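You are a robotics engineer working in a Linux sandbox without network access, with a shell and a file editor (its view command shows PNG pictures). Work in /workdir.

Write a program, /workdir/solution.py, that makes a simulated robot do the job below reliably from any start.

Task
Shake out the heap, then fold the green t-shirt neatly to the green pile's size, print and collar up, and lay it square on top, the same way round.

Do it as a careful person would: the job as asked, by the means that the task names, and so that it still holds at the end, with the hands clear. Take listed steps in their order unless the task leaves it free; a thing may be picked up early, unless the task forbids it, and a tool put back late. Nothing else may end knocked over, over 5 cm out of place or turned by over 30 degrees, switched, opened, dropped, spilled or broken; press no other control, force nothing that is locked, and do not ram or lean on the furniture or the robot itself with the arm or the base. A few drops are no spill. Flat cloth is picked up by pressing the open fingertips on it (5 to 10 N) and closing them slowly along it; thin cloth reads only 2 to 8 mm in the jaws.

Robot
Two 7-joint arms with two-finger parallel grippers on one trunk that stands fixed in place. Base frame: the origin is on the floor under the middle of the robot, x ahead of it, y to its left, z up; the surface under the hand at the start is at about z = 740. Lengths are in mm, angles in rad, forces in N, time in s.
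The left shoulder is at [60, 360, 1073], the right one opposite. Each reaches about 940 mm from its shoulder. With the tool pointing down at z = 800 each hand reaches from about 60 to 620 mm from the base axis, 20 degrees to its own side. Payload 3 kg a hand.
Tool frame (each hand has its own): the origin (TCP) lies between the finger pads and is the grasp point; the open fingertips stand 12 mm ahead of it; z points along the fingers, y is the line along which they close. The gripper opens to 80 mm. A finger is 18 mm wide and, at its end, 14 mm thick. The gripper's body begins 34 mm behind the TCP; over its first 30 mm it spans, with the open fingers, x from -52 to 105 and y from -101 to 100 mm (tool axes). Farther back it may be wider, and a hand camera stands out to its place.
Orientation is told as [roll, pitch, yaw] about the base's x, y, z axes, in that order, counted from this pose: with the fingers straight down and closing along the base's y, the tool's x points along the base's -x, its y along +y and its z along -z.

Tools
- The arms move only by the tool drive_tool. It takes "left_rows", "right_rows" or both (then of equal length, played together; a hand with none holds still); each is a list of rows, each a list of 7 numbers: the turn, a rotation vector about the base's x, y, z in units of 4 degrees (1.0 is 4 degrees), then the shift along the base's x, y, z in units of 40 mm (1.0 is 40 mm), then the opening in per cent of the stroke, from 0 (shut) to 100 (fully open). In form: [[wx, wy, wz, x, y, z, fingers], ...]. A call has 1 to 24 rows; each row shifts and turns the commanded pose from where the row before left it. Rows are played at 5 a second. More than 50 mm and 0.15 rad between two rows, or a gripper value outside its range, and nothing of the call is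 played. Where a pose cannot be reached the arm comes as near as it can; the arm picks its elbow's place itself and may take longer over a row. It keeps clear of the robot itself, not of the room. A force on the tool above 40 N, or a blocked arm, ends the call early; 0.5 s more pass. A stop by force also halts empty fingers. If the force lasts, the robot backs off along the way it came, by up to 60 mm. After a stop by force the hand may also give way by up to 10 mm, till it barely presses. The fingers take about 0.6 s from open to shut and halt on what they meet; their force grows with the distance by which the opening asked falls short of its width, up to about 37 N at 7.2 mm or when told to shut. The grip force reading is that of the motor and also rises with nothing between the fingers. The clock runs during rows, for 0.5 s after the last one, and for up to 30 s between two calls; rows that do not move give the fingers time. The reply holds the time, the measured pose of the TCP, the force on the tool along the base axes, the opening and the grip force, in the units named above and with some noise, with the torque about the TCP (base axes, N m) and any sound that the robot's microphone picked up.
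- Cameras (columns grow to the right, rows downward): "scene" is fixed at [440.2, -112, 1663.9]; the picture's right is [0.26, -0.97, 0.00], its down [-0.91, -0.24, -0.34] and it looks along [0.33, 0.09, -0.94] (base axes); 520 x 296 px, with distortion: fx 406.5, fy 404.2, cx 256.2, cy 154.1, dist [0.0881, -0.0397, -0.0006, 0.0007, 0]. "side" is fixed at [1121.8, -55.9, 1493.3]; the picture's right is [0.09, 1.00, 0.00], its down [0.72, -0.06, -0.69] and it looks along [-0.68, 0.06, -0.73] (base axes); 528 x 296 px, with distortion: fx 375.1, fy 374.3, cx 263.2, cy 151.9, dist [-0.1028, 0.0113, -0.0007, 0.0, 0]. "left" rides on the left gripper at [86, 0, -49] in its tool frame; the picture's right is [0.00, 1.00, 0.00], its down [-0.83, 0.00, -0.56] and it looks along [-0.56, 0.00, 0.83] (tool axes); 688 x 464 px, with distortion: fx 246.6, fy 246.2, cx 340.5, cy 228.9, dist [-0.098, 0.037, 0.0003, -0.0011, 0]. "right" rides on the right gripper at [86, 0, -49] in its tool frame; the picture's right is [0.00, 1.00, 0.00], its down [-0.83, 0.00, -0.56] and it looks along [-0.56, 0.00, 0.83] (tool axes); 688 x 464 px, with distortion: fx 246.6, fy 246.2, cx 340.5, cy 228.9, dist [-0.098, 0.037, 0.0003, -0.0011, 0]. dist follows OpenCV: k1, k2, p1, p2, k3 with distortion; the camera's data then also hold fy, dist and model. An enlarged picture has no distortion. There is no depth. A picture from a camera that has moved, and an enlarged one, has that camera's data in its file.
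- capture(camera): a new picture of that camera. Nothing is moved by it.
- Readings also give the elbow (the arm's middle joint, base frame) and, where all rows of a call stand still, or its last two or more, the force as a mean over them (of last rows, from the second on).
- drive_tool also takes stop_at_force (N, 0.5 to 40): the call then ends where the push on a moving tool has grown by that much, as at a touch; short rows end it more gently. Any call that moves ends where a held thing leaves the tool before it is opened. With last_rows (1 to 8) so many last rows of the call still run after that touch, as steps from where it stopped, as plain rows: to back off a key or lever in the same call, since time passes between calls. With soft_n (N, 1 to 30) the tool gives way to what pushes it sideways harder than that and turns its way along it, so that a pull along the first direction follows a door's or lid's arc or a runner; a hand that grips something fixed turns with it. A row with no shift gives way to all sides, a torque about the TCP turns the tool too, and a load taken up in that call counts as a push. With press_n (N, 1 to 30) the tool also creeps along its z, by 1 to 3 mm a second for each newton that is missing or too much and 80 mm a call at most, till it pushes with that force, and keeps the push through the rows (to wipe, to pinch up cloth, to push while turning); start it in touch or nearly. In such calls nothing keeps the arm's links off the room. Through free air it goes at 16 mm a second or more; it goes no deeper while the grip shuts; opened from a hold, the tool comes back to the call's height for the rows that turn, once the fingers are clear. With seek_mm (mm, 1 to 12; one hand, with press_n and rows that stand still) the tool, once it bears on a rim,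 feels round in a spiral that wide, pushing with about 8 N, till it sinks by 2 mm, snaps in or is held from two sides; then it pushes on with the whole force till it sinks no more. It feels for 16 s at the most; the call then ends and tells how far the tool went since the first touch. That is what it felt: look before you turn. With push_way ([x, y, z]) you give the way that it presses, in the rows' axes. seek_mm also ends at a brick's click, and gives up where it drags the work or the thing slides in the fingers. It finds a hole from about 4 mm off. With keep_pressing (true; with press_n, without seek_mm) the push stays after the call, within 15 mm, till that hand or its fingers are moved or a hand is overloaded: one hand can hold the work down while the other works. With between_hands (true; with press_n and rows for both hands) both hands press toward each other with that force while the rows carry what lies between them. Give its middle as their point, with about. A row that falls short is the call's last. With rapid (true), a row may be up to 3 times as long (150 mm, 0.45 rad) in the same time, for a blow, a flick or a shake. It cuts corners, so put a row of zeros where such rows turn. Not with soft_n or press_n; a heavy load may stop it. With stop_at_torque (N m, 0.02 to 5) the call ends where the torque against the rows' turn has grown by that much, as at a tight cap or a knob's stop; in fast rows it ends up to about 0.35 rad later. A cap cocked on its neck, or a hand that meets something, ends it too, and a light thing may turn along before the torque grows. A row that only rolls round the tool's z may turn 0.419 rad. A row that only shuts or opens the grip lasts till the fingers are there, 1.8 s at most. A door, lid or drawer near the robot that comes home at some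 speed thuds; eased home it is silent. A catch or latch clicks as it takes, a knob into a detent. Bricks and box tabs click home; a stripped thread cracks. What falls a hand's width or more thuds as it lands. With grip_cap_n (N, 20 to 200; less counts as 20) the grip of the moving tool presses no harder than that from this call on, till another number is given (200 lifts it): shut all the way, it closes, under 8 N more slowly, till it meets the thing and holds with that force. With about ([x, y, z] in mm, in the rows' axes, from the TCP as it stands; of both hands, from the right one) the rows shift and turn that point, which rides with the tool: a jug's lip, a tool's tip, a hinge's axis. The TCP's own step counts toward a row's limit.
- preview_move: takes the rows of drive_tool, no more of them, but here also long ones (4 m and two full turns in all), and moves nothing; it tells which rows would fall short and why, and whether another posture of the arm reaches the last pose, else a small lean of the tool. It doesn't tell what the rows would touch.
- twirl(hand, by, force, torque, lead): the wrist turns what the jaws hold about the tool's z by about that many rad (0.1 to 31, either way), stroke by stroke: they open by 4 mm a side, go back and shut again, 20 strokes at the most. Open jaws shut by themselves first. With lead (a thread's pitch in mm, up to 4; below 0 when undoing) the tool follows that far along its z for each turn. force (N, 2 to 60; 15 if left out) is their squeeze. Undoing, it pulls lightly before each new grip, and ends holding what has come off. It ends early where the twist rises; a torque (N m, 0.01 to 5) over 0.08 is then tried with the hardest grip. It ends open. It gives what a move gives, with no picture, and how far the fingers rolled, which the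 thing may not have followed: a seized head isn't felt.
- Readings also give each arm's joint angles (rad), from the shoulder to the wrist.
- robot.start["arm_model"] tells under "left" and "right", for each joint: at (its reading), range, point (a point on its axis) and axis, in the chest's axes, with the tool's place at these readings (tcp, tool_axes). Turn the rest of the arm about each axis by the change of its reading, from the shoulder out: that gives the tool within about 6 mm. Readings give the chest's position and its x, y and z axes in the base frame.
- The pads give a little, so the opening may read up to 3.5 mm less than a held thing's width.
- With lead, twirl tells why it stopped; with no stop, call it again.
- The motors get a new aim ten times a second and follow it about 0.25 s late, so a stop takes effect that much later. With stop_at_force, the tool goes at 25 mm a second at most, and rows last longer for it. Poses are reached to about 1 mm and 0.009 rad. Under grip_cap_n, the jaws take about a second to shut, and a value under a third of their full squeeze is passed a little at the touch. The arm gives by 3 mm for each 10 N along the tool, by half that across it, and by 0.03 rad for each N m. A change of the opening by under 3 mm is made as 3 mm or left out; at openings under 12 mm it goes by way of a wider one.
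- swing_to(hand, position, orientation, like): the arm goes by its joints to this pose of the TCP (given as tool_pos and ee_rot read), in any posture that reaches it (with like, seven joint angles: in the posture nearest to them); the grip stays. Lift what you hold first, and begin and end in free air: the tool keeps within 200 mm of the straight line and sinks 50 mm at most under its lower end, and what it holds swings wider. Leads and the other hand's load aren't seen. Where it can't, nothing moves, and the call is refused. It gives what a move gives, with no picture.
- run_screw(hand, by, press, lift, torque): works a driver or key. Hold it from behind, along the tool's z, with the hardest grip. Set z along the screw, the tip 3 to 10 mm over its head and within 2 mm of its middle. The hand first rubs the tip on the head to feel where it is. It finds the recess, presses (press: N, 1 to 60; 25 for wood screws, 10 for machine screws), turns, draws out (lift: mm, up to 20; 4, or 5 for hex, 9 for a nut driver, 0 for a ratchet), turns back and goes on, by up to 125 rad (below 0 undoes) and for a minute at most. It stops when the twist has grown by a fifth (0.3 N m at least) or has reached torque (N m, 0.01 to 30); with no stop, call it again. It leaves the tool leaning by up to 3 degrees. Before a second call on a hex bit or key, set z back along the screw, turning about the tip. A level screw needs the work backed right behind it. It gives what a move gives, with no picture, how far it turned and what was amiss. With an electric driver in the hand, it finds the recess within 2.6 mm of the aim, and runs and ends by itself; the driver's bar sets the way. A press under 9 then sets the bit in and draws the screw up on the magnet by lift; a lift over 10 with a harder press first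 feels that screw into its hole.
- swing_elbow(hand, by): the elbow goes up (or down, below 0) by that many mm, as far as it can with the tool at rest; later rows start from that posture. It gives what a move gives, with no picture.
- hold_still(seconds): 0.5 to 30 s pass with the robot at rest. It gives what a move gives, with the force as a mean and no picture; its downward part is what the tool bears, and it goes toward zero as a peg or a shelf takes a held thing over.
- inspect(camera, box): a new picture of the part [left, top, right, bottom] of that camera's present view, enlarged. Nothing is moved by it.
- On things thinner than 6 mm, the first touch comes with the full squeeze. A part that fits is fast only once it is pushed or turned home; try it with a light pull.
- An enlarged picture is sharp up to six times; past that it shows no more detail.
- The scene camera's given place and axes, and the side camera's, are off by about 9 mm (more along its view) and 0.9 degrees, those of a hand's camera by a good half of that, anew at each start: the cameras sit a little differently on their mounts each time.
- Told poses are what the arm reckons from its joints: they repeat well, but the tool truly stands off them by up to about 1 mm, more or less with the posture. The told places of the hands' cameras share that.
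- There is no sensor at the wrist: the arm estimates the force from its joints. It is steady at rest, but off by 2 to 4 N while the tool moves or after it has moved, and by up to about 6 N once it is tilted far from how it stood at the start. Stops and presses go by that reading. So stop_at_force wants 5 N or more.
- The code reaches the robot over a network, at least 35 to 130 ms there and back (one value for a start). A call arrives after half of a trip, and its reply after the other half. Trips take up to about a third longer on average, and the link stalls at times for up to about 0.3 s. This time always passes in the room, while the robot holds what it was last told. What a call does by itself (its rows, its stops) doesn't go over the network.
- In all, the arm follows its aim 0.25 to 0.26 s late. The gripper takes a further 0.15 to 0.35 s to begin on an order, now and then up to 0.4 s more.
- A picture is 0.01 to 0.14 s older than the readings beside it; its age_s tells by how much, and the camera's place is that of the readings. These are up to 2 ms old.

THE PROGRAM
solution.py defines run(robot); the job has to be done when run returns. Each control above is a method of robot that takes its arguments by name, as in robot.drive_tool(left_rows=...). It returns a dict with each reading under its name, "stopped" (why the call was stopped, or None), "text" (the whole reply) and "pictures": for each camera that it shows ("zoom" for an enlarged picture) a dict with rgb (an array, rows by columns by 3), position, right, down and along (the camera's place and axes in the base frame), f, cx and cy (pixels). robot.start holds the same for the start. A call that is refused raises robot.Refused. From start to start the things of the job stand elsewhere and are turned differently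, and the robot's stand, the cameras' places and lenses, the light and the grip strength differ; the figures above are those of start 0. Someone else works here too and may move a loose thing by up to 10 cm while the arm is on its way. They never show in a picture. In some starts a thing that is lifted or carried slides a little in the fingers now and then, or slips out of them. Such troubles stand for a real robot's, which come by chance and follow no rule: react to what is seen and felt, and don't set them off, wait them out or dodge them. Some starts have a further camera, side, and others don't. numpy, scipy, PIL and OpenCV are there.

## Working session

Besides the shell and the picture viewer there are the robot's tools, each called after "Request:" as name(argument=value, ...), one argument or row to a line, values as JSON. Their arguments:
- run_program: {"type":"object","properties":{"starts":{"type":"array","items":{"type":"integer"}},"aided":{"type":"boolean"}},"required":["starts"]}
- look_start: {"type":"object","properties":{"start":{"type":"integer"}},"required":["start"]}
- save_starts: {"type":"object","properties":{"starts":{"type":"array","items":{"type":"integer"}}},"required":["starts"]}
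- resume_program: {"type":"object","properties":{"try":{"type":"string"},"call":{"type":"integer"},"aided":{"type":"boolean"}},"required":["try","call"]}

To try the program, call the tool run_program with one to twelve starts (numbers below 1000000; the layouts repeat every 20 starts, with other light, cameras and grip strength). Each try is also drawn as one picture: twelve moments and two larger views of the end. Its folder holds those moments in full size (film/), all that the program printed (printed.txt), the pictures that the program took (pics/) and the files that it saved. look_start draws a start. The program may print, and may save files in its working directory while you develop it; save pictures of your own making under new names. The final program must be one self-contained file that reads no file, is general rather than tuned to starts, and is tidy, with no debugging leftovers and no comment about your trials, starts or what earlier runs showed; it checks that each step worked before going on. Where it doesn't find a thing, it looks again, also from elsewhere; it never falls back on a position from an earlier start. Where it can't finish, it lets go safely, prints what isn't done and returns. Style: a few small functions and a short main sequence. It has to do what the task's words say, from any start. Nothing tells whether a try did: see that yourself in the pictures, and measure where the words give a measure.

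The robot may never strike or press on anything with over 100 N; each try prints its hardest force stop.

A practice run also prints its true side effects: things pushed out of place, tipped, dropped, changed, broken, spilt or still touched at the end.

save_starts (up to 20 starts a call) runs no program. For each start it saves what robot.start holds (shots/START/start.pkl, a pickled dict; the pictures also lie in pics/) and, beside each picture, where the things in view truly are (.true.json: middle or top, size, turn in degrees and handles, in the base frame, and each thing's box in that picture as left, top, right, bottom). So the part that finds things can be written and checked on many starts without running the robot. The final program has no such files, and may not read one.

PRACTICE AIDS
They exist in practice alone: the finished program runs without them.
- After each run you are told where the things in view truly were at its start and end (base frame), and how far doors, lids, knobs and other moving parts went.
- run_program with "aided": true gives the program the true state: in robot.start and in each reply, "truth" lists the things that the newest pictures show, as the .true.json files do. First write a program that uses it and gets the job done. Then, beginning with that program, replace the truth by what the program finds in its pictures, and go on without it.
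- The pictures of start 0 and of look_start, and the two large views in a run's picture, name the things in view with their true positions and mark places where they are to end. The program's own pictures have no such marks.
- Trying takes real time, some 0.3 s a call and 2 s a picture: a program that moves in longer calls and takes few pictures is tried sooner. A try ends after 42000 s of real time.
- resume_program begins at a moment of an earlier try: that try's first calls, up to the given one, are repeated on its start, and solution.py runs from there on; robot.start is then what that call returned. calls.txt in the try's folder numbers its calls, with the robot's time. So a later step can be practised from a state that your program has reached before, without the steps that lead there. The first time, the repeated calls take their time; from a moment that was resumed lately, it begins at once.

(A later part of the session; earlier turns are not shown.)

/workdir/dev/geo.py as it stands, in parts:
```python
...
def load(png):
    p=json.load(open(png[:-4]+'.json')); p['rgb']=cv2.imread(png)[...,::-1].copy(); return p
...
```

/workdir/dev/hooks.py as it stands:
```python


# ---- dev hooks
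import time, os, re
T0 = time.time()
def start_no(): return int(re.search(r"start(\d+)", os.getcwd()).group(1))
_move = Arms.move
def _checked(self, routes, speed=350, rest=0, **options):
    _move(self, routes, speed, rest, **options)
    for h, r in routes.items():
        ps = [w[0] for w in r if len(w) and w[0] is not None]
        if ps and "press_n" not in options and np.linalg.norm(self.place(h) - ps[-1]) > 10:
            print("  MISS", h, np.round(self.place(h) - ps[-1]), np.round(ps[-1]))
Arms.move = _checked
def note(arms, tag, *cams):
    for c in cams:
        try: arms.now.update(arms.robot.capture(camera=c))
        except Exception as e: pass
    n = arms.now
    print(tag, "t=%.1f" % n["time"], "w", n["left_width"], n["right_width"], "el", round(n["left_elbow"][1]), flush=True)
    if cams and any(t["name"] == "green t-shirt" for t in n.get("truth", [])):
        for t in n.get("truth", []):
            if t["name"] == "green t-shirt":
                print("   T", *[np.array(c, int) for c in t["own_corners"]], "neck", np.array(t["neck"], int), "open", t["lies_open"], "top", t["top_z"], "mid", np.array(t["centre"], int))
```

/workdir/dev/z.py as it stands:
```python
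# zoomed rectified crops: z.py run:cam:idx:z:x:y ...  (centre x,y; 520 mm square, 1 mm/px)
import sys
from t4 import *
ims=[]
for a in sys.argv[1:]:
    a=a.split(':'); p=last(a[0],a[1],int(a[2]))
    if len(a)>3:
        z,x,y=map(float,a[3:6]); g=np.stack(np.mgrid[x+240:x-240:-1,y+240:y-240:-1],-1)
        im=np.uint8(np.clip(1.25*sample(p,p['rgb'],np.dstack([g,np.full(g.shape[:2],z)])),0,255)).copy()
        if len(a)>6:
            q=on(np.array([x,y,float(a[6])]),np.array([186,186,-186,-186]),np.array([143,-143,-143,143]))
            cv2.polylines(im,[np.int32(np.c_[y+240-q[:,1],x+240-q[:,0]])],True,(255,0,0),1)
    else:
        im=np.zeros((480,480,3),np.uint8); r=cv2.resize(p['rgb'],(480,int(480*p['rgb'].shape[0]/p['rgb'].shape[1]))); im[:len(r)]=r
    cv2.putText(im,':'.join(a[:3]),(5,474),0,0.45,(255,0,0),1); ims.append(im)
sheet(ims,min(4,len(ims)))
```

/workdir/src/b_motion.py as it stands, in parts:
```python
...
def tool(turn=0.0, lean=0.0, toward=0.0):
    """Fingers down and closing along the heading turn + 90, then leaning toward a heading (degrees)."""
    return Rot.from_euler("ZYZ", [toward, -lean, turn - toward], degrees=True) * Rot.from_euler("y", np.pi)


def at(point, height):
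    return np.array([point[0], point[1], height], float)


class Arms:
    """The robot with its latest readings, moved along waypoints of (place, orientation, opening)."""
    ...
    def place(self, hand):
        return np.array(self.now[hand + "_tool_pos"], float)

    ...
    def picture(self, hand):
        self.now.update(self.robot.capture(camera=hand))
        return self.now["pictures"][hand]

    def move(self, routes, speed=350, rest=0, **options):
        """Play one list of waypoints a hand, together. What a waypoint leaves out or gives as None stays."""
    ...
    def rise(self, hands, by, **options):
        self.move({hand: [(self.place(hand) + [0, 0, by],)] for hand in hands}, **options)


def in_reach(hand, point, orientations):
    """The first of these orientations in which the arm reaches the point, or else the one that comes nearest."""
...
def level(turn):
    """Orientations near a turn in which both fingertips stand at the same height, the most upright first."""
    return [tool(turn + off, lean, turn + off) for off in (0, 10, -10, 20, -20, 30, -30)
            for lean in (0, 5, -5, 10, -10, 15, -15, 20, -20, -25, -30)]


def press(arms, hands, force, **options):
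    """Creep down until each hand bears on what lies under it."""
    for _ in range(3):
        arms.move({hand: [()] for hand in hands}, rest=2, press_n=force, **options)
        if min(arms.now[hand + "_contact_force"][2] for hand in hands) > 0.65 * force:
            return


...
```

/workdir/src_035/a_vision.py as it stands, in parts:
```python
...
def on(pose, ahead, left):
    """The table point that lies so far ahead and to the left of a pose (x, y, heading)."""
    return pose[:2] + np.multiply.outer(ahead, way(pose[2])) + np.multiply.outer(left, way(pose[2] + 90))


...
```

View /workdir/dev/v.png

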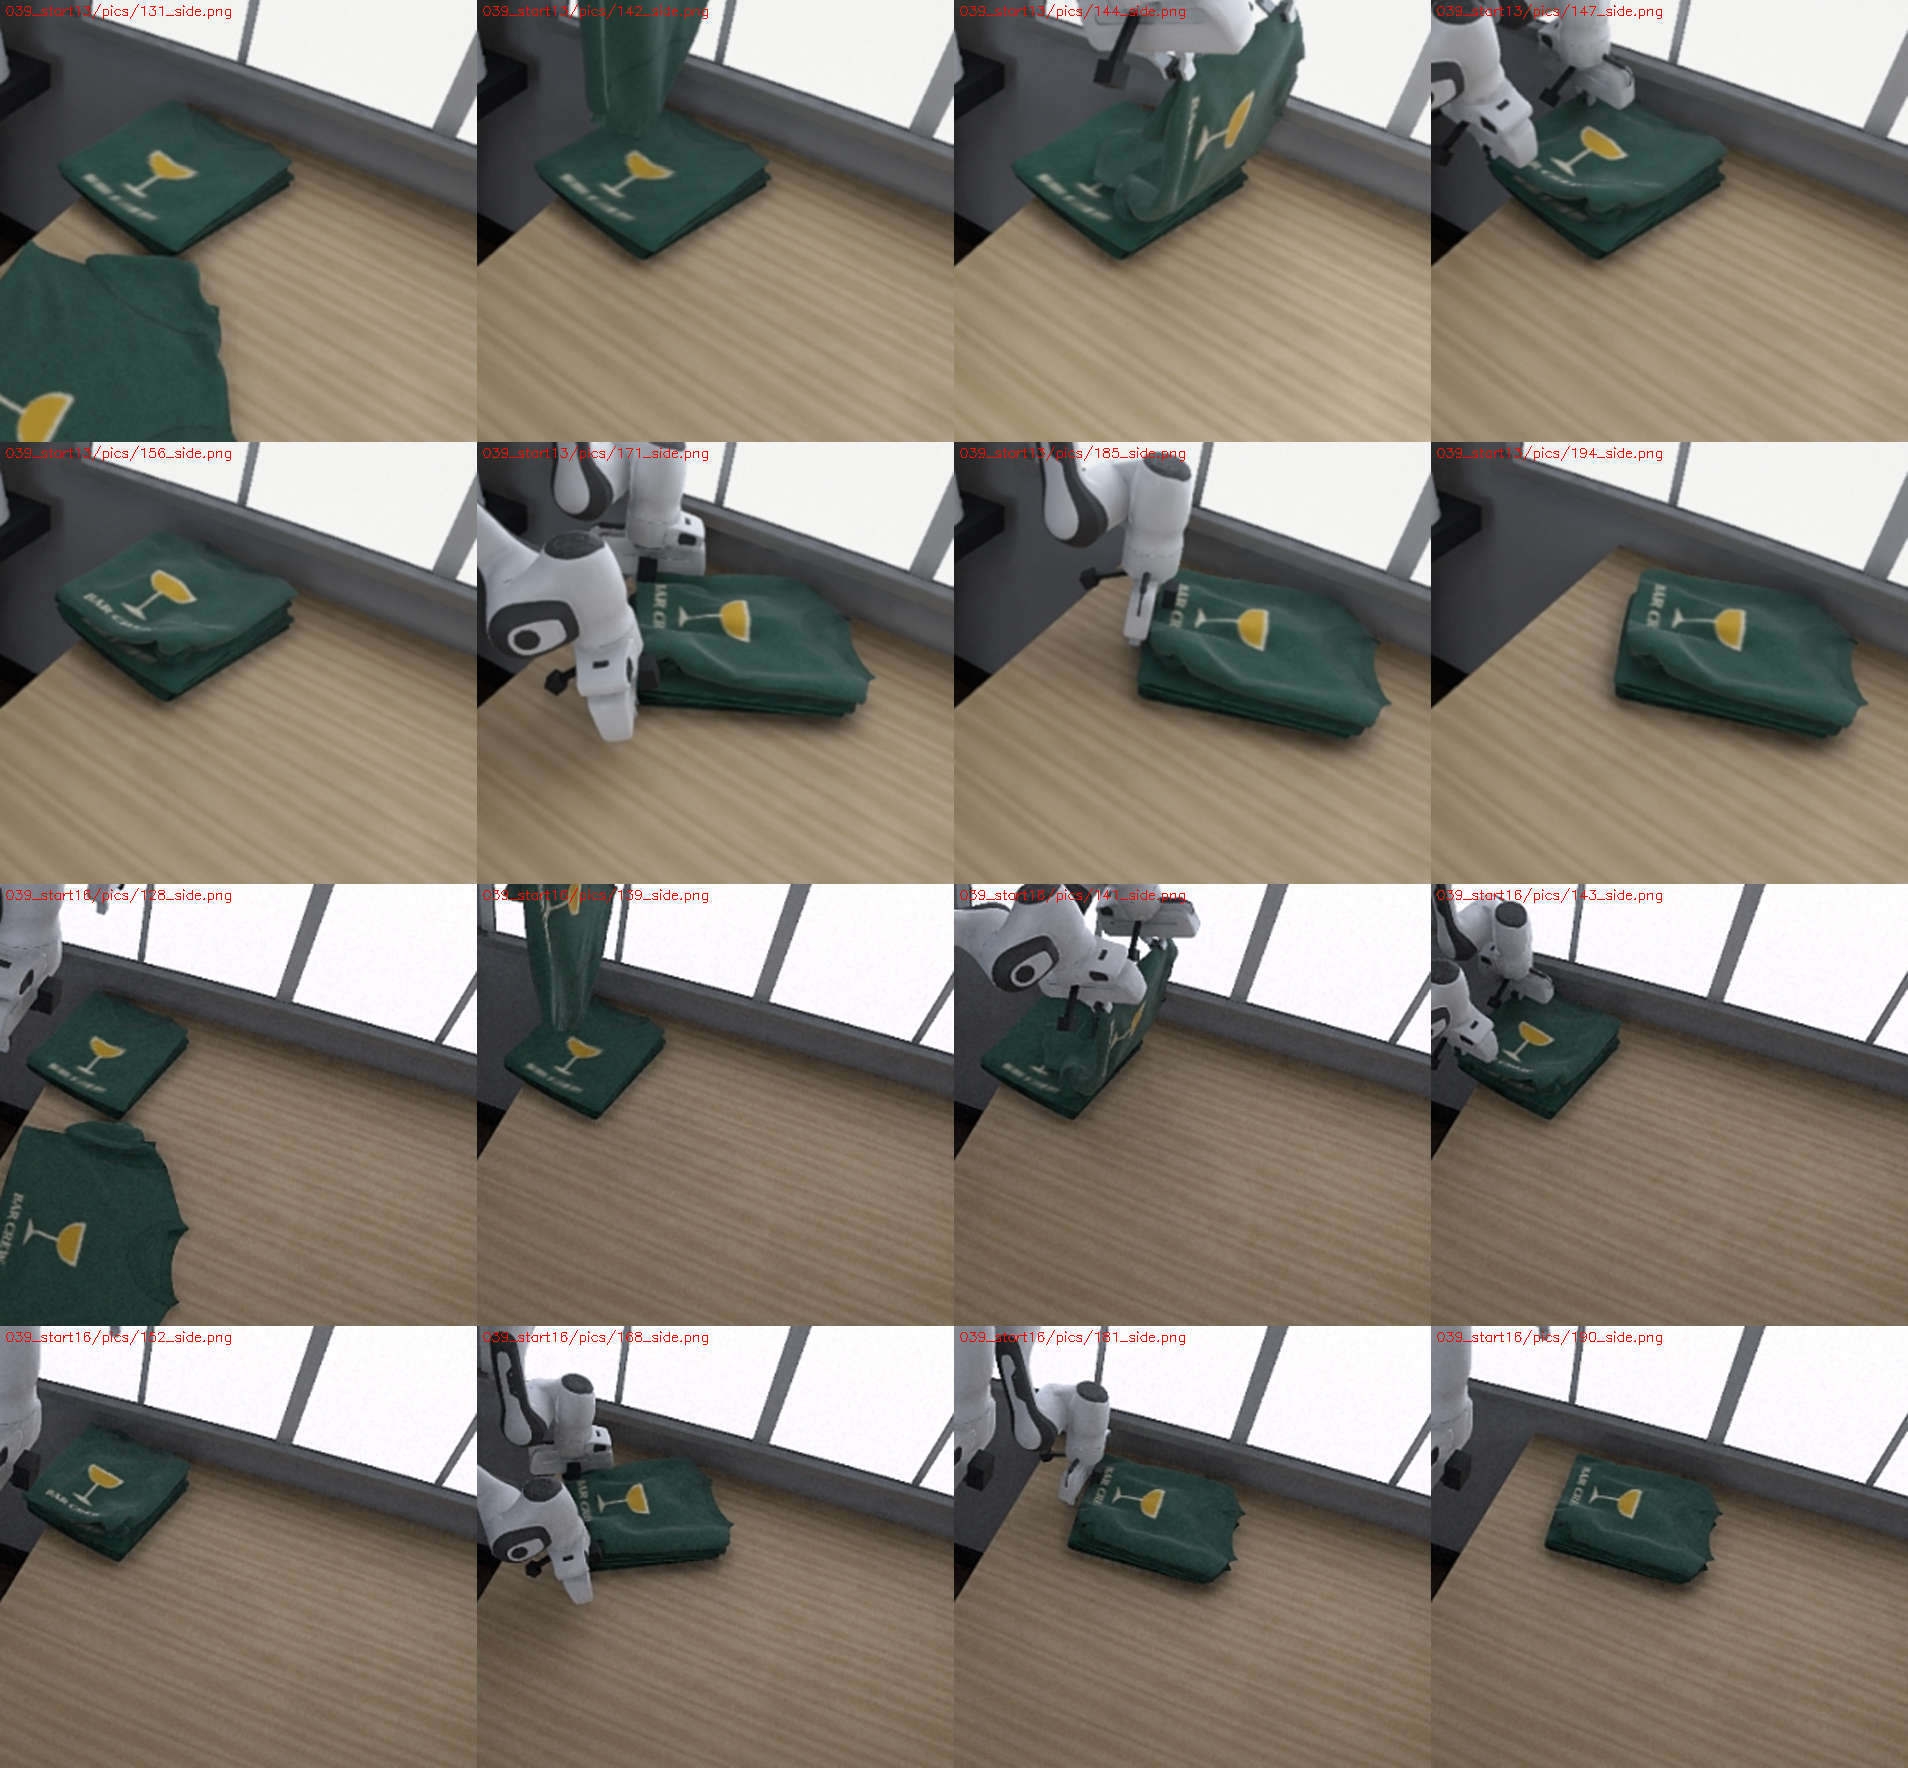

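```bash
cd /workdir; sed -n 128,160p runs/039_start13/calls.txt | cut -c1-150; cat runs/039_start1/printed.txt | cut -c1-200 | head -70
```

```text
128 217.3 s capture
129 217.3 s capture
130 218.3 s drive_tool
131 218.4 s capture
132 221.0 s drive_tool
133 221.1 s capture
134 223.5 s drive_tool
135 227.3 s drive_tool
136 229.1 s drive_tool
137 231.7 s drive_tool
138 233.4 s drive_tool
139 234.4 s drive_tool
140 236.2 s drive_tool
141 240.8 s drive_tool
142 240.8 s capture
143 241.7 s drive_tool
144 242.7 s drive_tool
145 244.8 s drive_tool
146 244.9 s capture
147 247.5 s drive_tool
148 247.6 s capture
149 250.0 s drive_tool
150 253.3 s drive_tool
151 255.2 s drive_tool
152 257.2 s drive_tool
153 259.3 s drive_tool
154 259.4 s capture
155 260.4 s drive_tool
156 261.8 s drive_tool
157 263.6 s drive_tool
158 263.6 s capture
159 266.2 s drive_tool
160 266.3 s capture
pile [785. 319.  -5.]
slid t=27.7 w 0.0 0.0 el 291
pile [590. 320.  80.]
tip [762. -99.] -127 t=42.3 w 80.0 80.0 el 336
   T [ 792 -225  743] [ 688 -251  742] [ 779 -108  752] [ 767 -292  741] neck [ 589 -201  744] open 0.12 top 884.0 mid [ 698 -233  784]
twist 1.20 t=46.8 w 80.0 80.0 el 338
hang 760.0 t=58.3 w 80.0 3.0 el 341
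   T [ 645 -121  844] [ 567  -23 1069] [ 634  -85 1629] [562 -27 942] neck [ 698  -54 1275] open 0.07 top 1637.0 mid [ 621  -67 1202]
tip [ 639. -114.] -101 t=64.4 w 80.0 3.0 el 308
   T [ 638 -114  742] [ 638 -252  775] [ 656 -497 1239] [ 590 -143  760] neck [ 728 -424  900] open 0.16 top 1245.0 mid [ 650 -342  878]
diag t=77.6 w 4.6 3.0 el 360
   T [ 592  380 1320] [ 577  153 1201] [ 603 -392 1316] [ 588  267 1156] neck [ 645  -59 1159] open 0.17 top 1333.0 mid [ 601   15 1201]
out t=81.8 w 4.6 3.0 el 356
area 94120 t=86.4 w 79.6 3.0 el 283
twist 0.70 t=91.6 w 79.6 3.0 el 344
hang 800.0 t=95.3 w 79.6 3.0 el 341
   T [625 -49 820] [ 614    7 1068] [ 634  -86 1628] [554 -19 932] neck [ 683  -34 1270] open 0.06 top 1636.0 mid [ 621  -60 1197]
tip [ 623. -123.] -81 t=101.3 w 79.6 3.0 el 309
   T [ 630 -107  756] [ 704 -338  757] [ 656 -497 1278] [ 571 -225  743] neck [ 703 -432  931] open 0.14 top 1285.0 mid [ 633 -377  897]
diag t=112.3 w 3.7 3.0 el 368
   T [ 602  385 1322] [ 620   55 1010] [ 603 -432 1315] [580 124 910] neck [ 614 -226 1024] open 0.13 top 1337.0 mid [ 598  -36 1177]
out t=116.3 w 3.7 3.0 el 351
area 203502 t=121.0 w 79.6 3.0 el 276
spread t=125.3 w 79.6 80.0 el 337
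   T [954 353 753] [705  38 742] [ 968 -421  718] [546 106 748] neck [ 667 -249  742] open 0.58 top 798.0 mid [833 -56 747]
[[569.0, -56.0], [831.0, -359.0]] -49 None
twist 1.00 t=129.3 w 79.6 80.0 el 338
twist 0.23 t=132.5 w 79.6 80.0 el 339
shaken t=149.5 w 2.3 3.9 el 308
   T [551  88 847] [ 551 -363  865] [ 550 -344 1328] [ 568   61 1324] neck [ 480 -152 1423] open 0.12 top 1479.0 mid [ 525 -147 1208]
flat t=154.6 w 2.3 3.9 el 244
   T [481  81 547] [ 485 -376  569] [ 803 -330  741] [803  35 741] neck [ 846 -155  796] open 0.6 top 819.0 mid [ 680 -153  730]
flat [ 761. -152.    5.] [ 257. -217.  201.]
flat [ 769. -167.    4.] [ 256. -218.  187.]
twist 0.58 t=168.4 w 80.0 79.8 el 343
seams t=179.6 w 3.5 3.9 el 264
doubled t=184.5 w 3.0 3.7 el 260
   T [856 104 821] [ 964 -361  812] [ 975 -392  897] [882 107 881] neck [ 936 -160  780] open 0.1 top 1136.0 mid [ 937 -144  966]
pile [590. 320.  80.]
halved [ 697. -196.   13.] [ 220.  133.  192. -150.]
halved [ 704. -212.   12.] [ 222.  133.  192. -152.]
halved t=204.5 w 80.0 79.8 el 341
   T [787  90 745] [ 889 -385  742] [ 814 -409  610] [742  73 744] neck [ 901 -169  742] open 0.49 top 765.0 mid [ 710 -191  738]
twist -0.15 t=207.9 w 80.0 79.8 el 341
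ends t=218.2 w 4.8 2.3 el 189
over t=223.9 w 4.1 2.3 el 383
   T [523 121 940] [461 226 799] [595 355 804] [ 483  383 1085] neck [ 516  490 1143] open 0.13 top 1292.0 mid [ 511  275 1056]
reverse t=226.5 w 4.1 2.3 el 340
   T [672 103 751] [480 225 781] [569 362 780] [693 358 865] neck [734 451 918] open 0.24 top 1067.0 mid [668 254 871]
down t=229.7 w 4.1 2.3 el 354
   T [658  85 753] [479 225 781] [568 362 780] [643 364 800] neck [614 480 781] open 0.32 top 842.0 mid [578 265 795]
top [-30.  19.  -6. 807.] reach [ 175. -261.  150. -143.]
folded t=239.8 w 80.0 80.0 el 355
   T [658  85 753] [478 225 781] [568 362 780] [644 364 799] neck [614 480 781] open 0.32 top 842.0 mid [580 265 794]
pile [589. 320.  81.] off [-195.    0.   86.]
twist 0.53 t=250.0 w 80.0 80.0 el 357
above t=254.3 w 0.0 0.0 el 348
squeezed t=258.8 w 0.0 0.0 el 246
turned t=263.3 w 0.0 0.0 el 353
   T [579 107 754] [567 342 780] [730 359 780] [779 302 799] neck [849 399 780] open 0.32 top 840.0 mid [662 287 793]
pile [713. 315.  31.] off [-72.  -5.  36.]
twist 0.04 t=277.8 w 79.8 79.8 el 353
pushed t=284.4 w 79.8 79.8 el 360
   T [588 199 755] [662 423 781] [821 386 780] [850 316 799] neck [948 386 781] open 0.31 top 839.0 mid [734 340 792]
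pile [793. 351.  15.] off [ 8. 31. 20.]
twist -0.09 t=298.2 w 79.8 79.8 el 356
twist 0.97 t=301.5 w 79.8 79.8 el 356
TROUBLE stopped in row 10 (left hand): the force on the tool passed its limit at 40 N (the readings are from after the stop); the commanded pose is now the measured one [0.8, -0.1, 0.5] [-0.1, 2.1, -1
end t=305.7 w 0.0 0.0 el 343
   T [575 198 754] [662 423 781] [821 386 780] [850 316 799] neck [948 386 781] open 0.32 top 838.0 mid [732 340 792]
```

```bash
cd /workdir; sed -n 92,128p runs/039_start13/calls.txt | tr '\n' ';'; echo; head -5 runs/039_start13/calls.txt; cat runs/039_start16/printed.txt | cut -c1-200 | sed -n 22,50p
```

```text
92 155.2 s drive_tool;93 155.3 s capture;94 159.3 s drive_tool;95 160.4 s drive_tool;96 161.4 s drive_tool;97 163.4 s drive_tool;98 163.5 s capture;99 166.1 s drive_tool;100 166.2 s capture;101 168.6 s drive_tool;102 169.7 s drive_tool;103 169.7 s capture;104 172.3 s drive_tool;105 172.4 s capture;106 174.8 s drive_tool;107 175.1 s capture;108 178.3 s drive_tool;109 180.8 s drive_tool;110 181.9 s drive_tool;111 183.1 s drive_tool;112 184.3 s drive_tool;113 189.8 s drive_tool;114 192.0 s drive_tool;115 195.6 s drive_tool;116 195.7 s capture;117 198.2 s drive_tool;118 198.3 s capture;119 201.3 s drive_tool;120 201.4 s capture;121 207.0 s drive_tool;122 208.7 s drive_tool;123 211.0 s drive_tool;124 211.2 s capture;125 214.6 s drive_tool;126 214.6 s capture;127 217.0 s drive_tool;128 217.3 s capture;
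1 1.3 s drive_tool
2 1.6 s capture
3 4.2 s drive_tool
4 4.3 s capture
5 6.8 s drive_tool
flat t=124.1 w 3.4 2.4 el 241
   T [450 117 568] [ 471 -329  549] [ 791 -349  741] [803  45 741] neck [ 847 -127  780] open 0.6 top 823.0 mid [ 678 -123  728]
flat [ 765. -140.   -1.] [ 246. -215.  213.]
flat [ 762. -133.   -1.] [ 245. -214.  213.]
twist 0.58 t=138.6 w 79.5 80.0 el 343
seams t=148.9 w 3.0 2.2 el 277
doubled t=153.9 w 2.7 2.1 el 256
   T [822  79 829] [ 955 -361  809] [ 972 -397  908] [869 122 890] neck [ 931 -158  785] open 0.12 top 1136.0 mid [ 936 -143  964]
pile [595. 328.  79.]
halved [ 700. -207.   12.] [ 210.  140.  186. -149.]
halved [ 697. -200.   12.] [ 214.  138.  188. -150.]
halved t=173.9 w 80.0 80.0 el 341
   T [779  85 742] [ 890 -370  741] [ 811 -413  623] [716 100 741] neck [ 891 -162  742] open 0.49 top 781.0 mid [ 710 -186  740]
twist -0.14 t=177.5 w 80.0 80.0 el 341
ends t=185.7 w 5.0 5.0 el 190
over t=191.4 w 4.8 4.6 el 383
   T [ 539  455 1162] [546 458 932] [560 359 803] [ 483  391 1094] neck [ 559  503 1154] open 0.08 top 1298.0 mid [ 521  324 1111]
reverse t=194.1 w 4.6 4.5 el 339
   T [757 412 939] [675 428 783] [548 359 780] [702 348 869] neck [784 457 933] open 0.16 top 1072.0 mid [712 285 909]
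down t=197.1 w 4.6 4.5 el 356
   T [590 438 781] [664 428 781] [547 359 780] [604 364 795] neck [615 490 781] open 0.28 top 839.0 mid [580 310 792]
top [-31.  12.   0. 807.] reach [ 159. -176.  144. -122.]
folded t=206.9 w 79.6 80.0 el 354
   T [590 438 781] [664 428 781] [547 359 780] [605 364 796] neck [615 490 781] open 0.29 top 836.0 mid [580 310 792]
pile [595. 328.  79.] off [-230.   38.   93.]
twist 0.45 t=217.2 w 79.6 80.0 el 358
above t=221.7 w 0.0 0.0 el 354
squeezed t=226.4 w 0.0 0.0 el 248
turned t=230.9 w 0.0 0.0 el 330
```

```bash
cd /workdir; for f in runs/0{2,3}*/printed.txt; do if grep -q '^ends' $f; then echo "== $f $(grep -h 'return on(glass, fold\|return on(glass' $(dirname $f)/solution.py | tail -1 | cut -c1-90)"; grep -A4 '^ends' $f | grep -v MISS | cut -c1-150 | head -3; fi; done | tail -70
```

```text
== runs/026_start11/printed.txt     return on(glass, np.array([top - 18, fold + 8]), np.array([aside, HALF_WIDTH]))
ends t=145.5 wall=451 l:[816  -8 759] w=4.0 r:[530 -68 757] w=4.2 el 200
over t=151.1 wall=503 l:[ 694  350 1312] w=3.6 r:[ 414  252 1309] w=4.0 el 364
   T [ 373  337 1003] [482 324 833] [612 323 833] [ 579  365 1139] neck [ 727  307 1195] open 0.12 top 1323.0
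== runs/027_start11/printed.txt     return on(glass, np.array([top - 62, fold + 14]), np.array([aside, HALF_WIDTH]))
ends t=152.5 wall=518 l:[789 -28 758] w=6.8 r:[533 -67 757] w=6.8 el 251
up t=154.4 wall=561 l:[ 748    2 1003] w=6.0 r:[ 492  -38 1001] w=6.8 el 331
   T [752  24 879] [ 805 -135  742] [ 791 -268  747] [689  -4 795] neck [830   0 888] open 0.26 top 1018.0
== runs/034_start0/printed.txt     return on(glass, np.array([top - 62, fold + 14]), np.array([aside, HALF_WIDTH]))
ends t=163.0 wall=1309 l:[798 -45 759] w=4.6 r:[543 -83 758] w=8.1 el 197
over t=169.4 wall=1424 l:[ 555  436 1290] w=4.3 r:[ 548  179 1290] w=7.0 el 355
   T [ 538  454 1151] [534 463 944] [571 392 805] [ 523  391 1093] neck [ 565  518 1163] open 0.08 top 1299.0
== runs/034_start11/printed.txt     return on(glass, np.array([top - 62, fold + 14]), np.array([aside, HALF_WIDTH]))
ends t=160.8 wall=1179 l:[791 -36 759] w=5.0 r:[539 -85 758] w=6.8 el 199
over t=166.7 wall=1278 l:[ 545  426 1290] w=4.8 r:[ 545  170 1290] w=6.2 el 370
   T [ 532  464 1168] [540 454 923] [564 374 802] [ 514  370 1086] neck [ 563  499 1162] open 0.07 top 1300.0
== runs/034_start4/printed.txt     return on(glass, np.array([top - 62, fold + 14]), np.array([aside, HALF_WIDTH]))
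ends t=163.1 wall=1214 l:[792 -39 759] w=6.0 r:[535 -92 758] w=7.1 el 197
over t=169.0 wall=1314 l:[ 548  431 1290] w=4.4 r:[ 545  170 1290] w=6.3 el 373
   T [ 538  417 1129] [514 397 916] [565 358 797] [ 512  379 1083] neck [ 562  498 1147] open 0.09 top 1291.0
== runs/034_start5/printed.txt     return on(glass, np.array([top - 62, fold + 14]), np.array([aside, HALF_WIDTH]))
ends t=152.7 wall=1118 l:[803 -42 758] w=4.6 r:[539 -88 758] w=2.3 el 198
over t=158.9 wall=1222 l:[ 548  443 1290] w=4.6 r:[ 543  174 1290] w=2.3 el 374
   T [ 533  429 1154] [502 413 936] [585 389 808] [ 516  386 1082] neck [ 554  520 1159] open 0.1 top 1298.0
== runs/035_start13/printed.txt     return on(glass, fold + np.array([250, 20]), np.array([aside, HALF_WIDTH]))
ends t=165.1 w 4.2 3.4 el 198
over t=172.4 w 3.8 2.3 el 320
   T [ 518  472 1186] [555 440 899] [597 385 806] [ 520  389 1095] neck [ 533  505 1155] open 0.09 top 1296.0 mid [ 552  328 1107]
== runs/035_start16/printed.txt     return on(glass, fold + np.array([250, 20]), np.array([aside, HALF_WIDTH]))
ends t=163.2 w 5.0 5.5 el 195
over t=169.8 w 4.8 2.4 el 330
   T [ 541  432 1166] [542 441 959] [555 356 821] [ 492  380 1121] neck [ 550  501 1157] open 0.1 top 1300.0 mid [ 548  323 1114]
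== runs/035_start2/printed.txt     return on(glass, fold + np.array([250, 20]), np.array([aside, HALF_WIDTH]))
ends t=165.3 w 7.8 7.3 el 200
over t=172.9 w 7.0 3.4 el 312
   T [ 529  455 1162] [550 452 916] [574 374 797] [ 521  383 1089] neck [ 566  499 1149] open 0.08 top 1297.0 mid [ 552  322 1107]
== runs/039_start1/printed.txt     return on(glass, fold + np.array([260, 14]), np.array([aside, HALF_WIDTH]))
ends t=218.2 w 4.8 2.3 el 189
over t=223.9 w 4.1 2.3 el 383
   T [523 121 940] [461 226 799] [595 355 804] [ 483  383 1085] neck [ 516  490 1143] open 0.13 top 1292.0 mid [ 511  275 1056]
== runs/039_start13/printed.txt     return on(glass, fold + np.array([260, 14]), np.array([aside, HALF_WIDTH]))
ends t=189.8 w 4.6 4.2 el 190
over t=195.6 w 4.4 3.6 el 383
   T [ 524  464 1168] [547 450 919] [553 354 799] [ 497  401 1093] neck [ 556  500 1149] open 0.08 top 1298.0 mid [ 519  321 1108]
== runs/039_start16/printed.txt     return on(glass, fold + np.array([260, 14]), np.array([aside, HALF_WIDTH]))
ends t=185.7 w 5.0 5.0 el 190
over t=191.4 w 4.8 4.6 el 383
   T [ 539  455 1162] [546 458 932] [560 359 803] [ 483  391 1094] neck [ 559  503 1154] open 0.08 top 1298.0 mid [ 521  324 1111]
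```

```bash
cd /workdir/dev; python3 z.py 039_start1:right:-2:746:740:-80 039_start1:right:-1:746:740:-80 039_start13:right:-2:746:740:-80 039_start13:right:-1:746:740:-80 039_start1:side:-9 039_start1:side:-8 039_start1:side:-7 039_start1:side:-6; ls ../runs/039_start1/pics | grep side.png | tr '\n' ' '
```

```text
000_side.png 037_side.png 051_side.png 056_side.png 066_side.png 081_side.png 086_side.png 095_side.png 107_side.png 120_side.png 123_side.png 142_side.png 157_side.png 167_side.png 169_side.png 171_side.png 180_side.png 195_side.png 209_side.png 224_side.png 
```

View /workdir/dev/v.png

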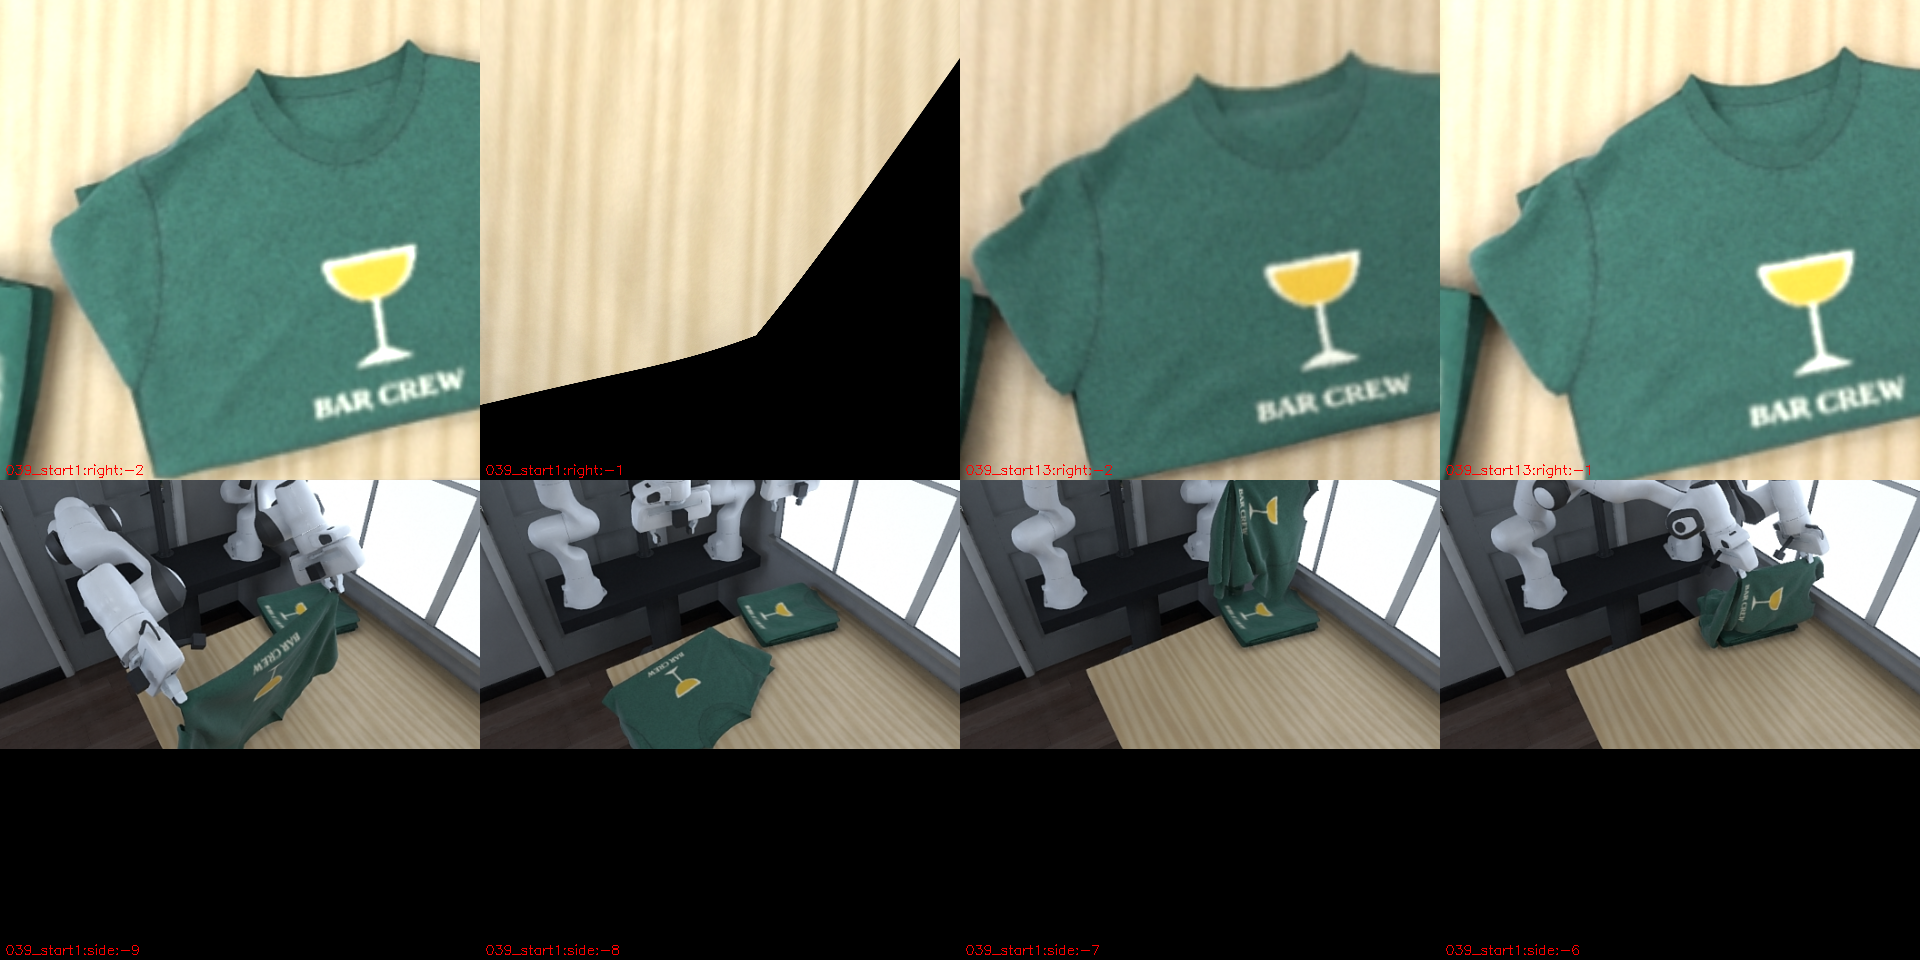

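```bash
cd /workdir; ls shots | tr '\n' ' '; python3 - <<'E'
import json,glob,numpy as np,os
for s in sorted(map(int,os.listdir('shots'))):
    fs=glob.glob(f'shots/{s}/**/*scene.true.json',recursive=True)
    if not fs: continue
    T=json.load(open(fs[0])); T=T if isinstance(T,list) else T.get('things',T)
    t=[t for t in T if t['name']=='green t-shirt']
    side=bool(glob.glob(f'shots/{s}/**/*side.png',recursive=True))
    if t:
        t=t[0]; c=np.array(t['centre'])[:2]
        print(s,side,np.int32(c),*[np.int32(np.array(q)[:2]-c) for q in t['own_corners']],t['top_z'])
E
grep -h "pinch(arms, {\"left\": (top" runs/034_start0/solution.py runs/035_start2/solution.py runs/027_start11/solution.py
```

```text
0 1 10 11 12 13 14 15 16 17 18 19 2 3 4 5 6 7 8 9 0 True [ 698 -232] [94  7] [-10 -19] [ 81 125] [ 69 -60] 884.0
1 True [ 698 -233] [94  8] [-10 -18] [ 81 125] [ 69 -59] 884.0
2 True [ 698 -233] [94  8] [-10 -18] [ 81 125] [ 69 -59] 884.0
3 True [ 698 -233] [94  8] [-10 -18] [ 81 125] [ 69 -59] 884.0
4 True [ 682 -188] [-94  -7] [10 19] [ -81 -125] [-69  60] 884.0
5 True [ 698 -233] [94  8] [-10 -18] [ 81 125] [ 69 -59] 884.0
6 True [ 698 -233] [94  8] [-10 -18] [ 81 125] [ 69 -59] 884.0
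7 True [ 682 -188] [-94  -7] [10 19] [ -81 -125] [-69  60] 884.0
8 True [ 698 -233] [94  8] [-10 -18] [ 81 125] [ 69 -59] 884.0
9 True [ 682 -188] [-94  -7] [10 19] [ -81 -125] [-69  60] 884.0
10 True [ 698 -233] [94  8] [-10 -18] [ 81 125] [ 69 -59] 884.0
11 True [ 682 -187] [-94  -8] [10 18] [ -81 -126] [-69  59] 884.0
12 True [ 698 -233] [94  8] [-10 -18] [ 81 125] [ 69 -59] 884.0
13 True [ 682 -187] [-94  -8] [10 18] [ -81 -126] [-69  59] 884.0
14 True [ 698 -233] [94  8] [-10 -18] [ 81 125] [ 69 -59] 884.0
15 True [ 682 -188] [-94  -7] [10 19] [ -81 -125] [-69  60] 884.0
16 True [ 682 -187] [-94  -8] [10 18] [ -81 -126] [-69  59] 884.0
17 True [ 682 -188] [-94  -7] [10 19] [ -81 -125] [-69  60] 884.0
18 True [ 698 -233] [94  8] [-10 -18] [ 81 125] [ 69 -59] 884.0
19 True [ 698 -233] [94  8] [-10 -18] [ 81 125] [ 69 -59] 884.0
    pinch(arms, {"left": (top, grip, 50), "right": (fold, grip, 44)}, 10)
    pinch(arms, {"left": (top, grip, 50), "right": (fold, grip, 44)}, 10)
```

```bash
cd /workdir; cat runs/039_start2/printed.txt | cut -c1-140; cd dev; python3 - <<'E'
import cv2,numpy as np,glob
ims=[]
r='039_start2'
for f in sorted(glob.glob(f'../runs/{r}/pics/*_side.png'))[1:17]:
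    im=cv2.imread(f); im=cv2.resize(im,(480,270)); cv2.putText(im,f[8:],(5,15),0,0.45,(0,0,255),1); ims.append(im)
while len(ims)%4: ims.append(np.zeros_like(ims[0]))
cv2.imwrite('v.png',np.vstack([np.hstack(ims[i:i+4]) for i in range(0,len(ims),4)]))
E
```

```text
pile [770. 251.  18.]
slid t=25.6 w 0.0 0.0 el 304
pile [598. 324.  78.]
tip [762. -96.] -127 t=41.6 w 80.1 80.1 el 337
   T [ 792 -225  743] [ 688 -251  742] [ 779 -108  752] [ 767 -292  741] neck [ 589 -201  744] open 0.12 top 884.0 mid [ 698 -233  784]
twist 0.74 t=45.6 w 80.1 80.1 el 339
hang 758.0 t=57.3 w 80.1 3.4 el 342
   T [ 637 -136  844] [ 582  -20 1067] [ 633  -89 1632] [579 -24 945] neck [ 700  -63 1280] open 0.06 top 1632.0 mid [ 624  -70 1203]
tip [ 586. -119.] -70 t=63.5 w 80.1 3.1 el 309
   T [ 607 -115  743] [ 687 -260  766] [ 656 -499 1239] [ 640 -142  756] neck [ 690 -448  892] open 0.16 top 1243.0 mid [ 649 -347  875]
diag t=75.5 w 8.6 3.1 el 367
   T [ 608  365 1314] [ 562   91 1001] [ 601 -391 1318] [ 622  329 1299] neck [ 628  -40 1189] open 0.18 top 1338.0 mid [ 601   40 1256]
out t=79.6 w 8.6 3.1 el 352
area 132902 t=84.1 w 79.6 3.1 el 278
spread t=88.7 w 79.6 80.1 el 336
   T [959 339 742] [678  82 742] [ 950 -407  745] [1001  263  747] neck [900 -62 742] open 0.38 top 790.0 mid [926  11 755]
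RETRY the shoulders do not lie open
retry t=88.7 w 79.6 80.1 el 336
   T [959 339 742] [678  82 742] [ 950 -407  745] [1001  263  747] neck [900 -62 742] open 0.38 top 790.0 mid [926  11 755]
tip [810.  17.] -141 t=129.1 w 80.1 80.1 el 337
   T [653 -38 766] [ 620 -241  784] [ 641 -117  756] [811   6 750] neck [548  24 742] open 0.23 top 832.0 mid [ 665 -139  764]
twist 0.90 t=133.2 w 80.1 80.1 el 338
hang 736.0 t=150.7 w 80.1 4.4 el 340
   T [ 644  -64 1088] [ 608 -137  873] [604 -47 926] [ 636  -81 1622] neck [ 624   12 1262] open 0.09 top 1630.0 mid [ 629  -67 1212]
tip [630. -85.] -91 t=156.9 w 80.1 4.2 el 308
   T [ 640 -279  771] [ 626 -140  742] [ 607 -110  741] [ 660 -491 1208] neck [ 681 -347  881] open 0.17 top 1224.0 mid [ 637 -332  870]
diag t=171.1 w 4.7 3.9 el 362
   T [ 618 -227  826] [561 227 835] [ 608  341 1303] [ 606 -362 1310] neck [ 533   -9 1188] open 0.18 top 1330.0 mid [ 601    1 1152]
out t=175.2 w 4.7 3.9 el 355
area 214055 t=180.0 w 79.8 3.9 el 280
spread t=184.8 w 79.8 79.8 el 337
   T [ 544 -239  742] [586 221 781] [942 314 741] [ 964 -372  756] neck [831 -25 746] open 0.67 top 812.0 mid [827 -17 749]
RETRY the shoulders do not lie open
retry t=184.8 w 79.8 79.8 el 337
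   T [ 544 -239  742] [586 221 781] [942 314 741] [ 964 -372  756] neck [831 -25 746] open 0.67 top 812.0 mid [827 -17 749]
```

View /workdir/dev/v.png

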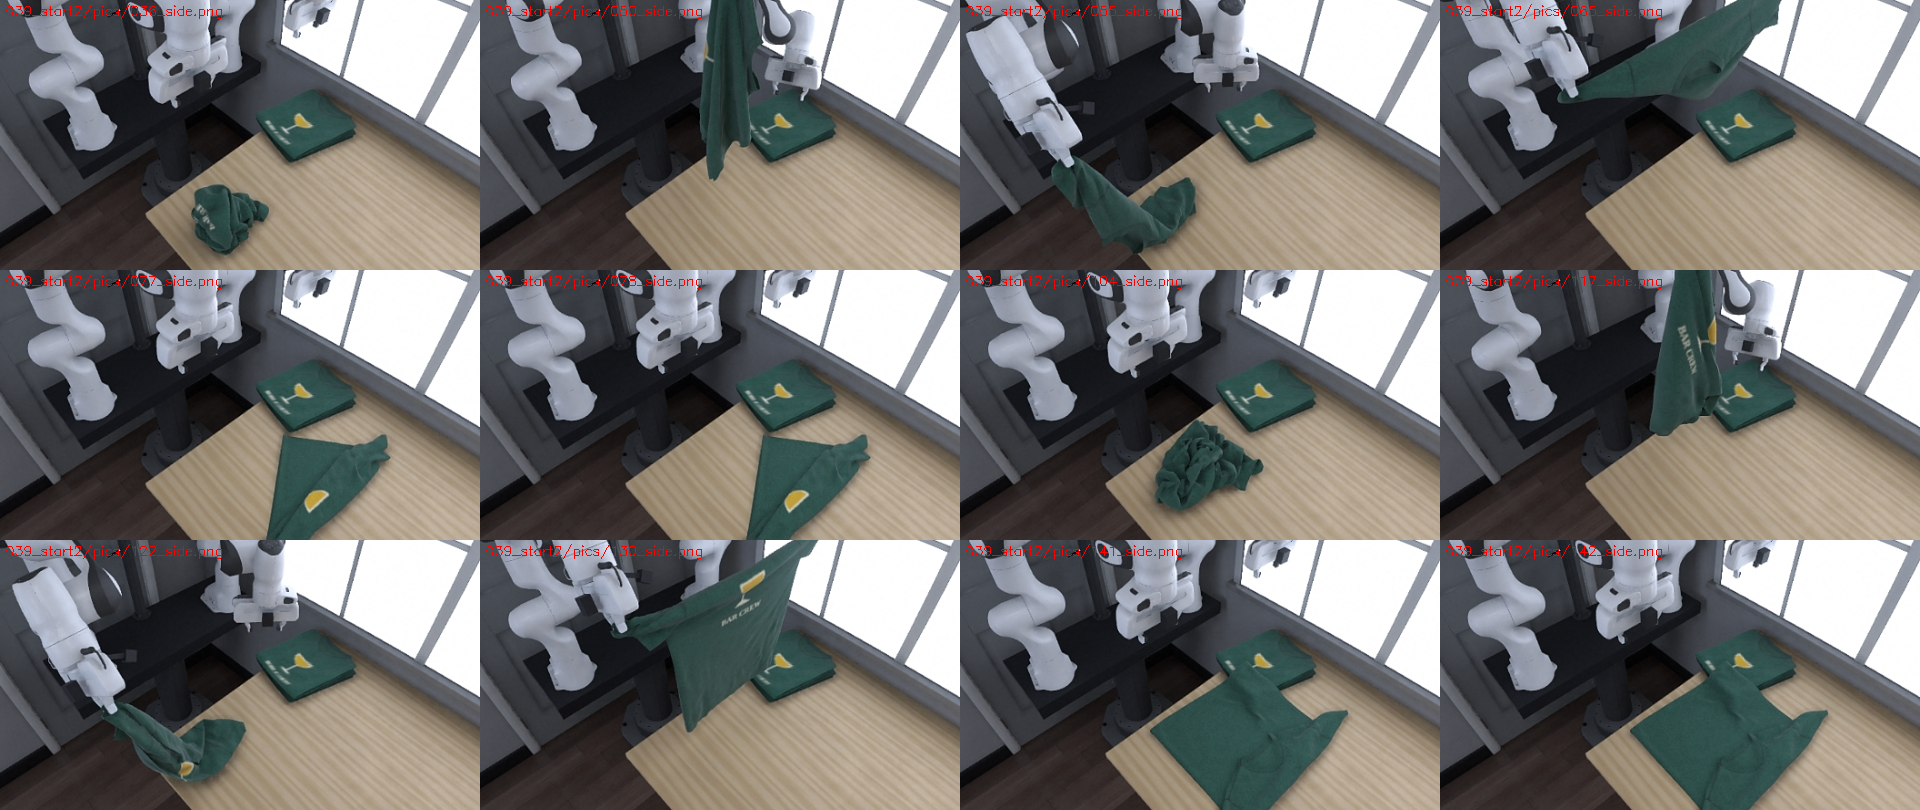

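```bash
cd /workdir; cat > dev/q9.py <<'E'

def closeup(arms, tag):
    arms.move({"right": [(at((620, 0), 950), tool(80, 30, 80), 80), (at((620, 30), 830),)]}, rest=1)
    arms.picture("right"); note(arms, tag, "side")
    arms.rise(["right"], 120)

def run(robot):
    arms = Arms(robot)
    pile = np.array([592, 321, 80.])
    arms.move({"left": [(at((590, 300), 1200), tool(0, -5), 80)]})
    closeup(arms, "before")
    for spots, force in (([(-150, -105)], 8), ([(-90, -115), (-20, -115), (-150, -50), (-150, -105)], 12)):
        for spot in spots:
            p = on(pile, *spot)
            arms.move({"right": [(at(p, 900), in_reach("right", at(p, 800), level(60)), 30), (at(p, 825),)]}, speed=200)
            press(arms, ["right"], force)
            print("z", arms.place("right").round())
            note(arms, "pressed", "side")
            arms.move({"right": [(at(p, 900),)]}, speed=150)
        closeup(arms, "after")
E
bash dev/mk.sh src/a_vision.py src/b_motion.py src/c_steps.py dev/hooks.py dev/q9.py
```

```text
(no output)
```

Request:
resume_program(
  try="039_start13",
  call=122,
  aided=true,
)

```text
start 13: the program ran to its end; ended at 253 s after 43 calls; force stops 0; side effects: staff pile was pushed out of place; picture: runs/040_start13/film.png
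truly, at the start (base frame, mm): green t-shirt middle [682.0, -187.0, 784.0], its own corners (two of the hem, then the upper outer ends) [[588.0, -195.0, 743.0], [692.0, -169.0, 742.0], [601.0, -313.0, 752.0], [613.0, -128.0, 741.0]], the middle of its top edge [791.0, -219.0, 744.0], 12% lying open; folded green t-shirt middle [820.0, 330.0, 769.0], turned -79.0 degrees; folded green t-shirt middle [825.0, 330.0, 749.0], turned -82.0 degrees
truly, at the end (base frame, mm): green t-shirt middle [580.0, 309.0, 791.0], its own corners (two of the hem, then the upper outer ends) [[578.0, 454.0, 781.0], [657.0, 429.0, 781.0], [547.0, 353.0, 780.0], [608.0, 385.0, 785.0]], the middle of its top edge [614.0, 491.0, 781.0], 29% lying open; folded green t-shirt middle [591.0, 317.0, 769.0], turned -10.0 degrees; folded green t-shirt middle [598.0, 325.0, 749.0], turned -15.0 degrees
before t=213.1 w 80.0 79.8 el 357
   T [578 454 781] [657 428 781] [547 353 780] [608 384 785] neck [614 491 781] open 0.29 top 840.0 mid [580 309 792]
z [670. 156. 810.]
pressed t=219.9 w 80.0 30.2 el 356
   T [578 454 781] [657 428 781] [547 353 780] [608 385 785] neck [614 491 781] open 0.29 top 815.0 mid [580 309 790]
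after t=223.2 w 80.0 80.0 el 357
   T [578 454 781] [657 428 781] [547 353 780] [608 385 785] neck [614 491 781] open 0.29 top 825.0 mid [580 309 791]
z [697. 220. 802.]
pressed t=230.1 w 80.0 29.4 el 356
   T [578 454 781] [657 428 781] [547 353 780] [608 384 785] neck [614 491 781] open 0.28 top 835.0 mid [580 310 791]
  MISS right [ -9. -40.  73.] [702. 281. 825.]
z [694. 241. 888.]
pressed t=235.2 w 80.0 29.4 el 356
   T [578 454 781] [657 429 781] [547 353 780] [608 385 785] neck [614 491 781] open 0.29 top 830.0 mid [580 309 791]
  MISS right [ -8. -40. -12.] [702. 281. 900.]
z [616. 165. 802.]
pressed t=241.7 w 80.0 29.4 el 356
   T [578 454 781] [657 429 781] [547 353 780] [608 385 785] neck [614 491 781] open 0.29 top 818.0 mid [580 309 790]
z [670. 157. 806.]
pressed t=248.3 w 80.0 29.4 el 356
   T [578 454 781] [657 429 781] [547 353 780] [608 385 785] neck [614 491 781] open 0.29 top 812.0 mid [580 309 790]
after t=251.8 w 80.0 80.0 el 357
   T [578 454 781] [657 429 781] [547 353 780] [608 385 785] neck [614 491 781] open 0.29 top 824.0 mid [580 309 791]
```

```bash
cd /workdir/dev; python3 - <<'E'
import cv2,numpy as np,glob
r='040_start13'
fs=sorted(glob.glob(f'../runs/{r}/pics/*_right.png'))[-3:]
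a=[cv2.resize(cv2.imread(f)[60:400,60:640],(640,375)) for f in fs]
fs=sorted(glob.glob(f'../runs/{r}/pics/*_side.png')); fs=[fs[-8],fs[-6],fs[-1]]
b=[cv2.resize(cv2.imread(f)[60:210,220:476],(640,375),interpolation=cv2.INTER_CUBIC) for f in fs]
cv2.imwrite('v.png',np.uint8(np.clip(1.4*np.vstack([np.hstack(a),np.hstack(b)]),0,255)))
E
```

```text
(no output)
```

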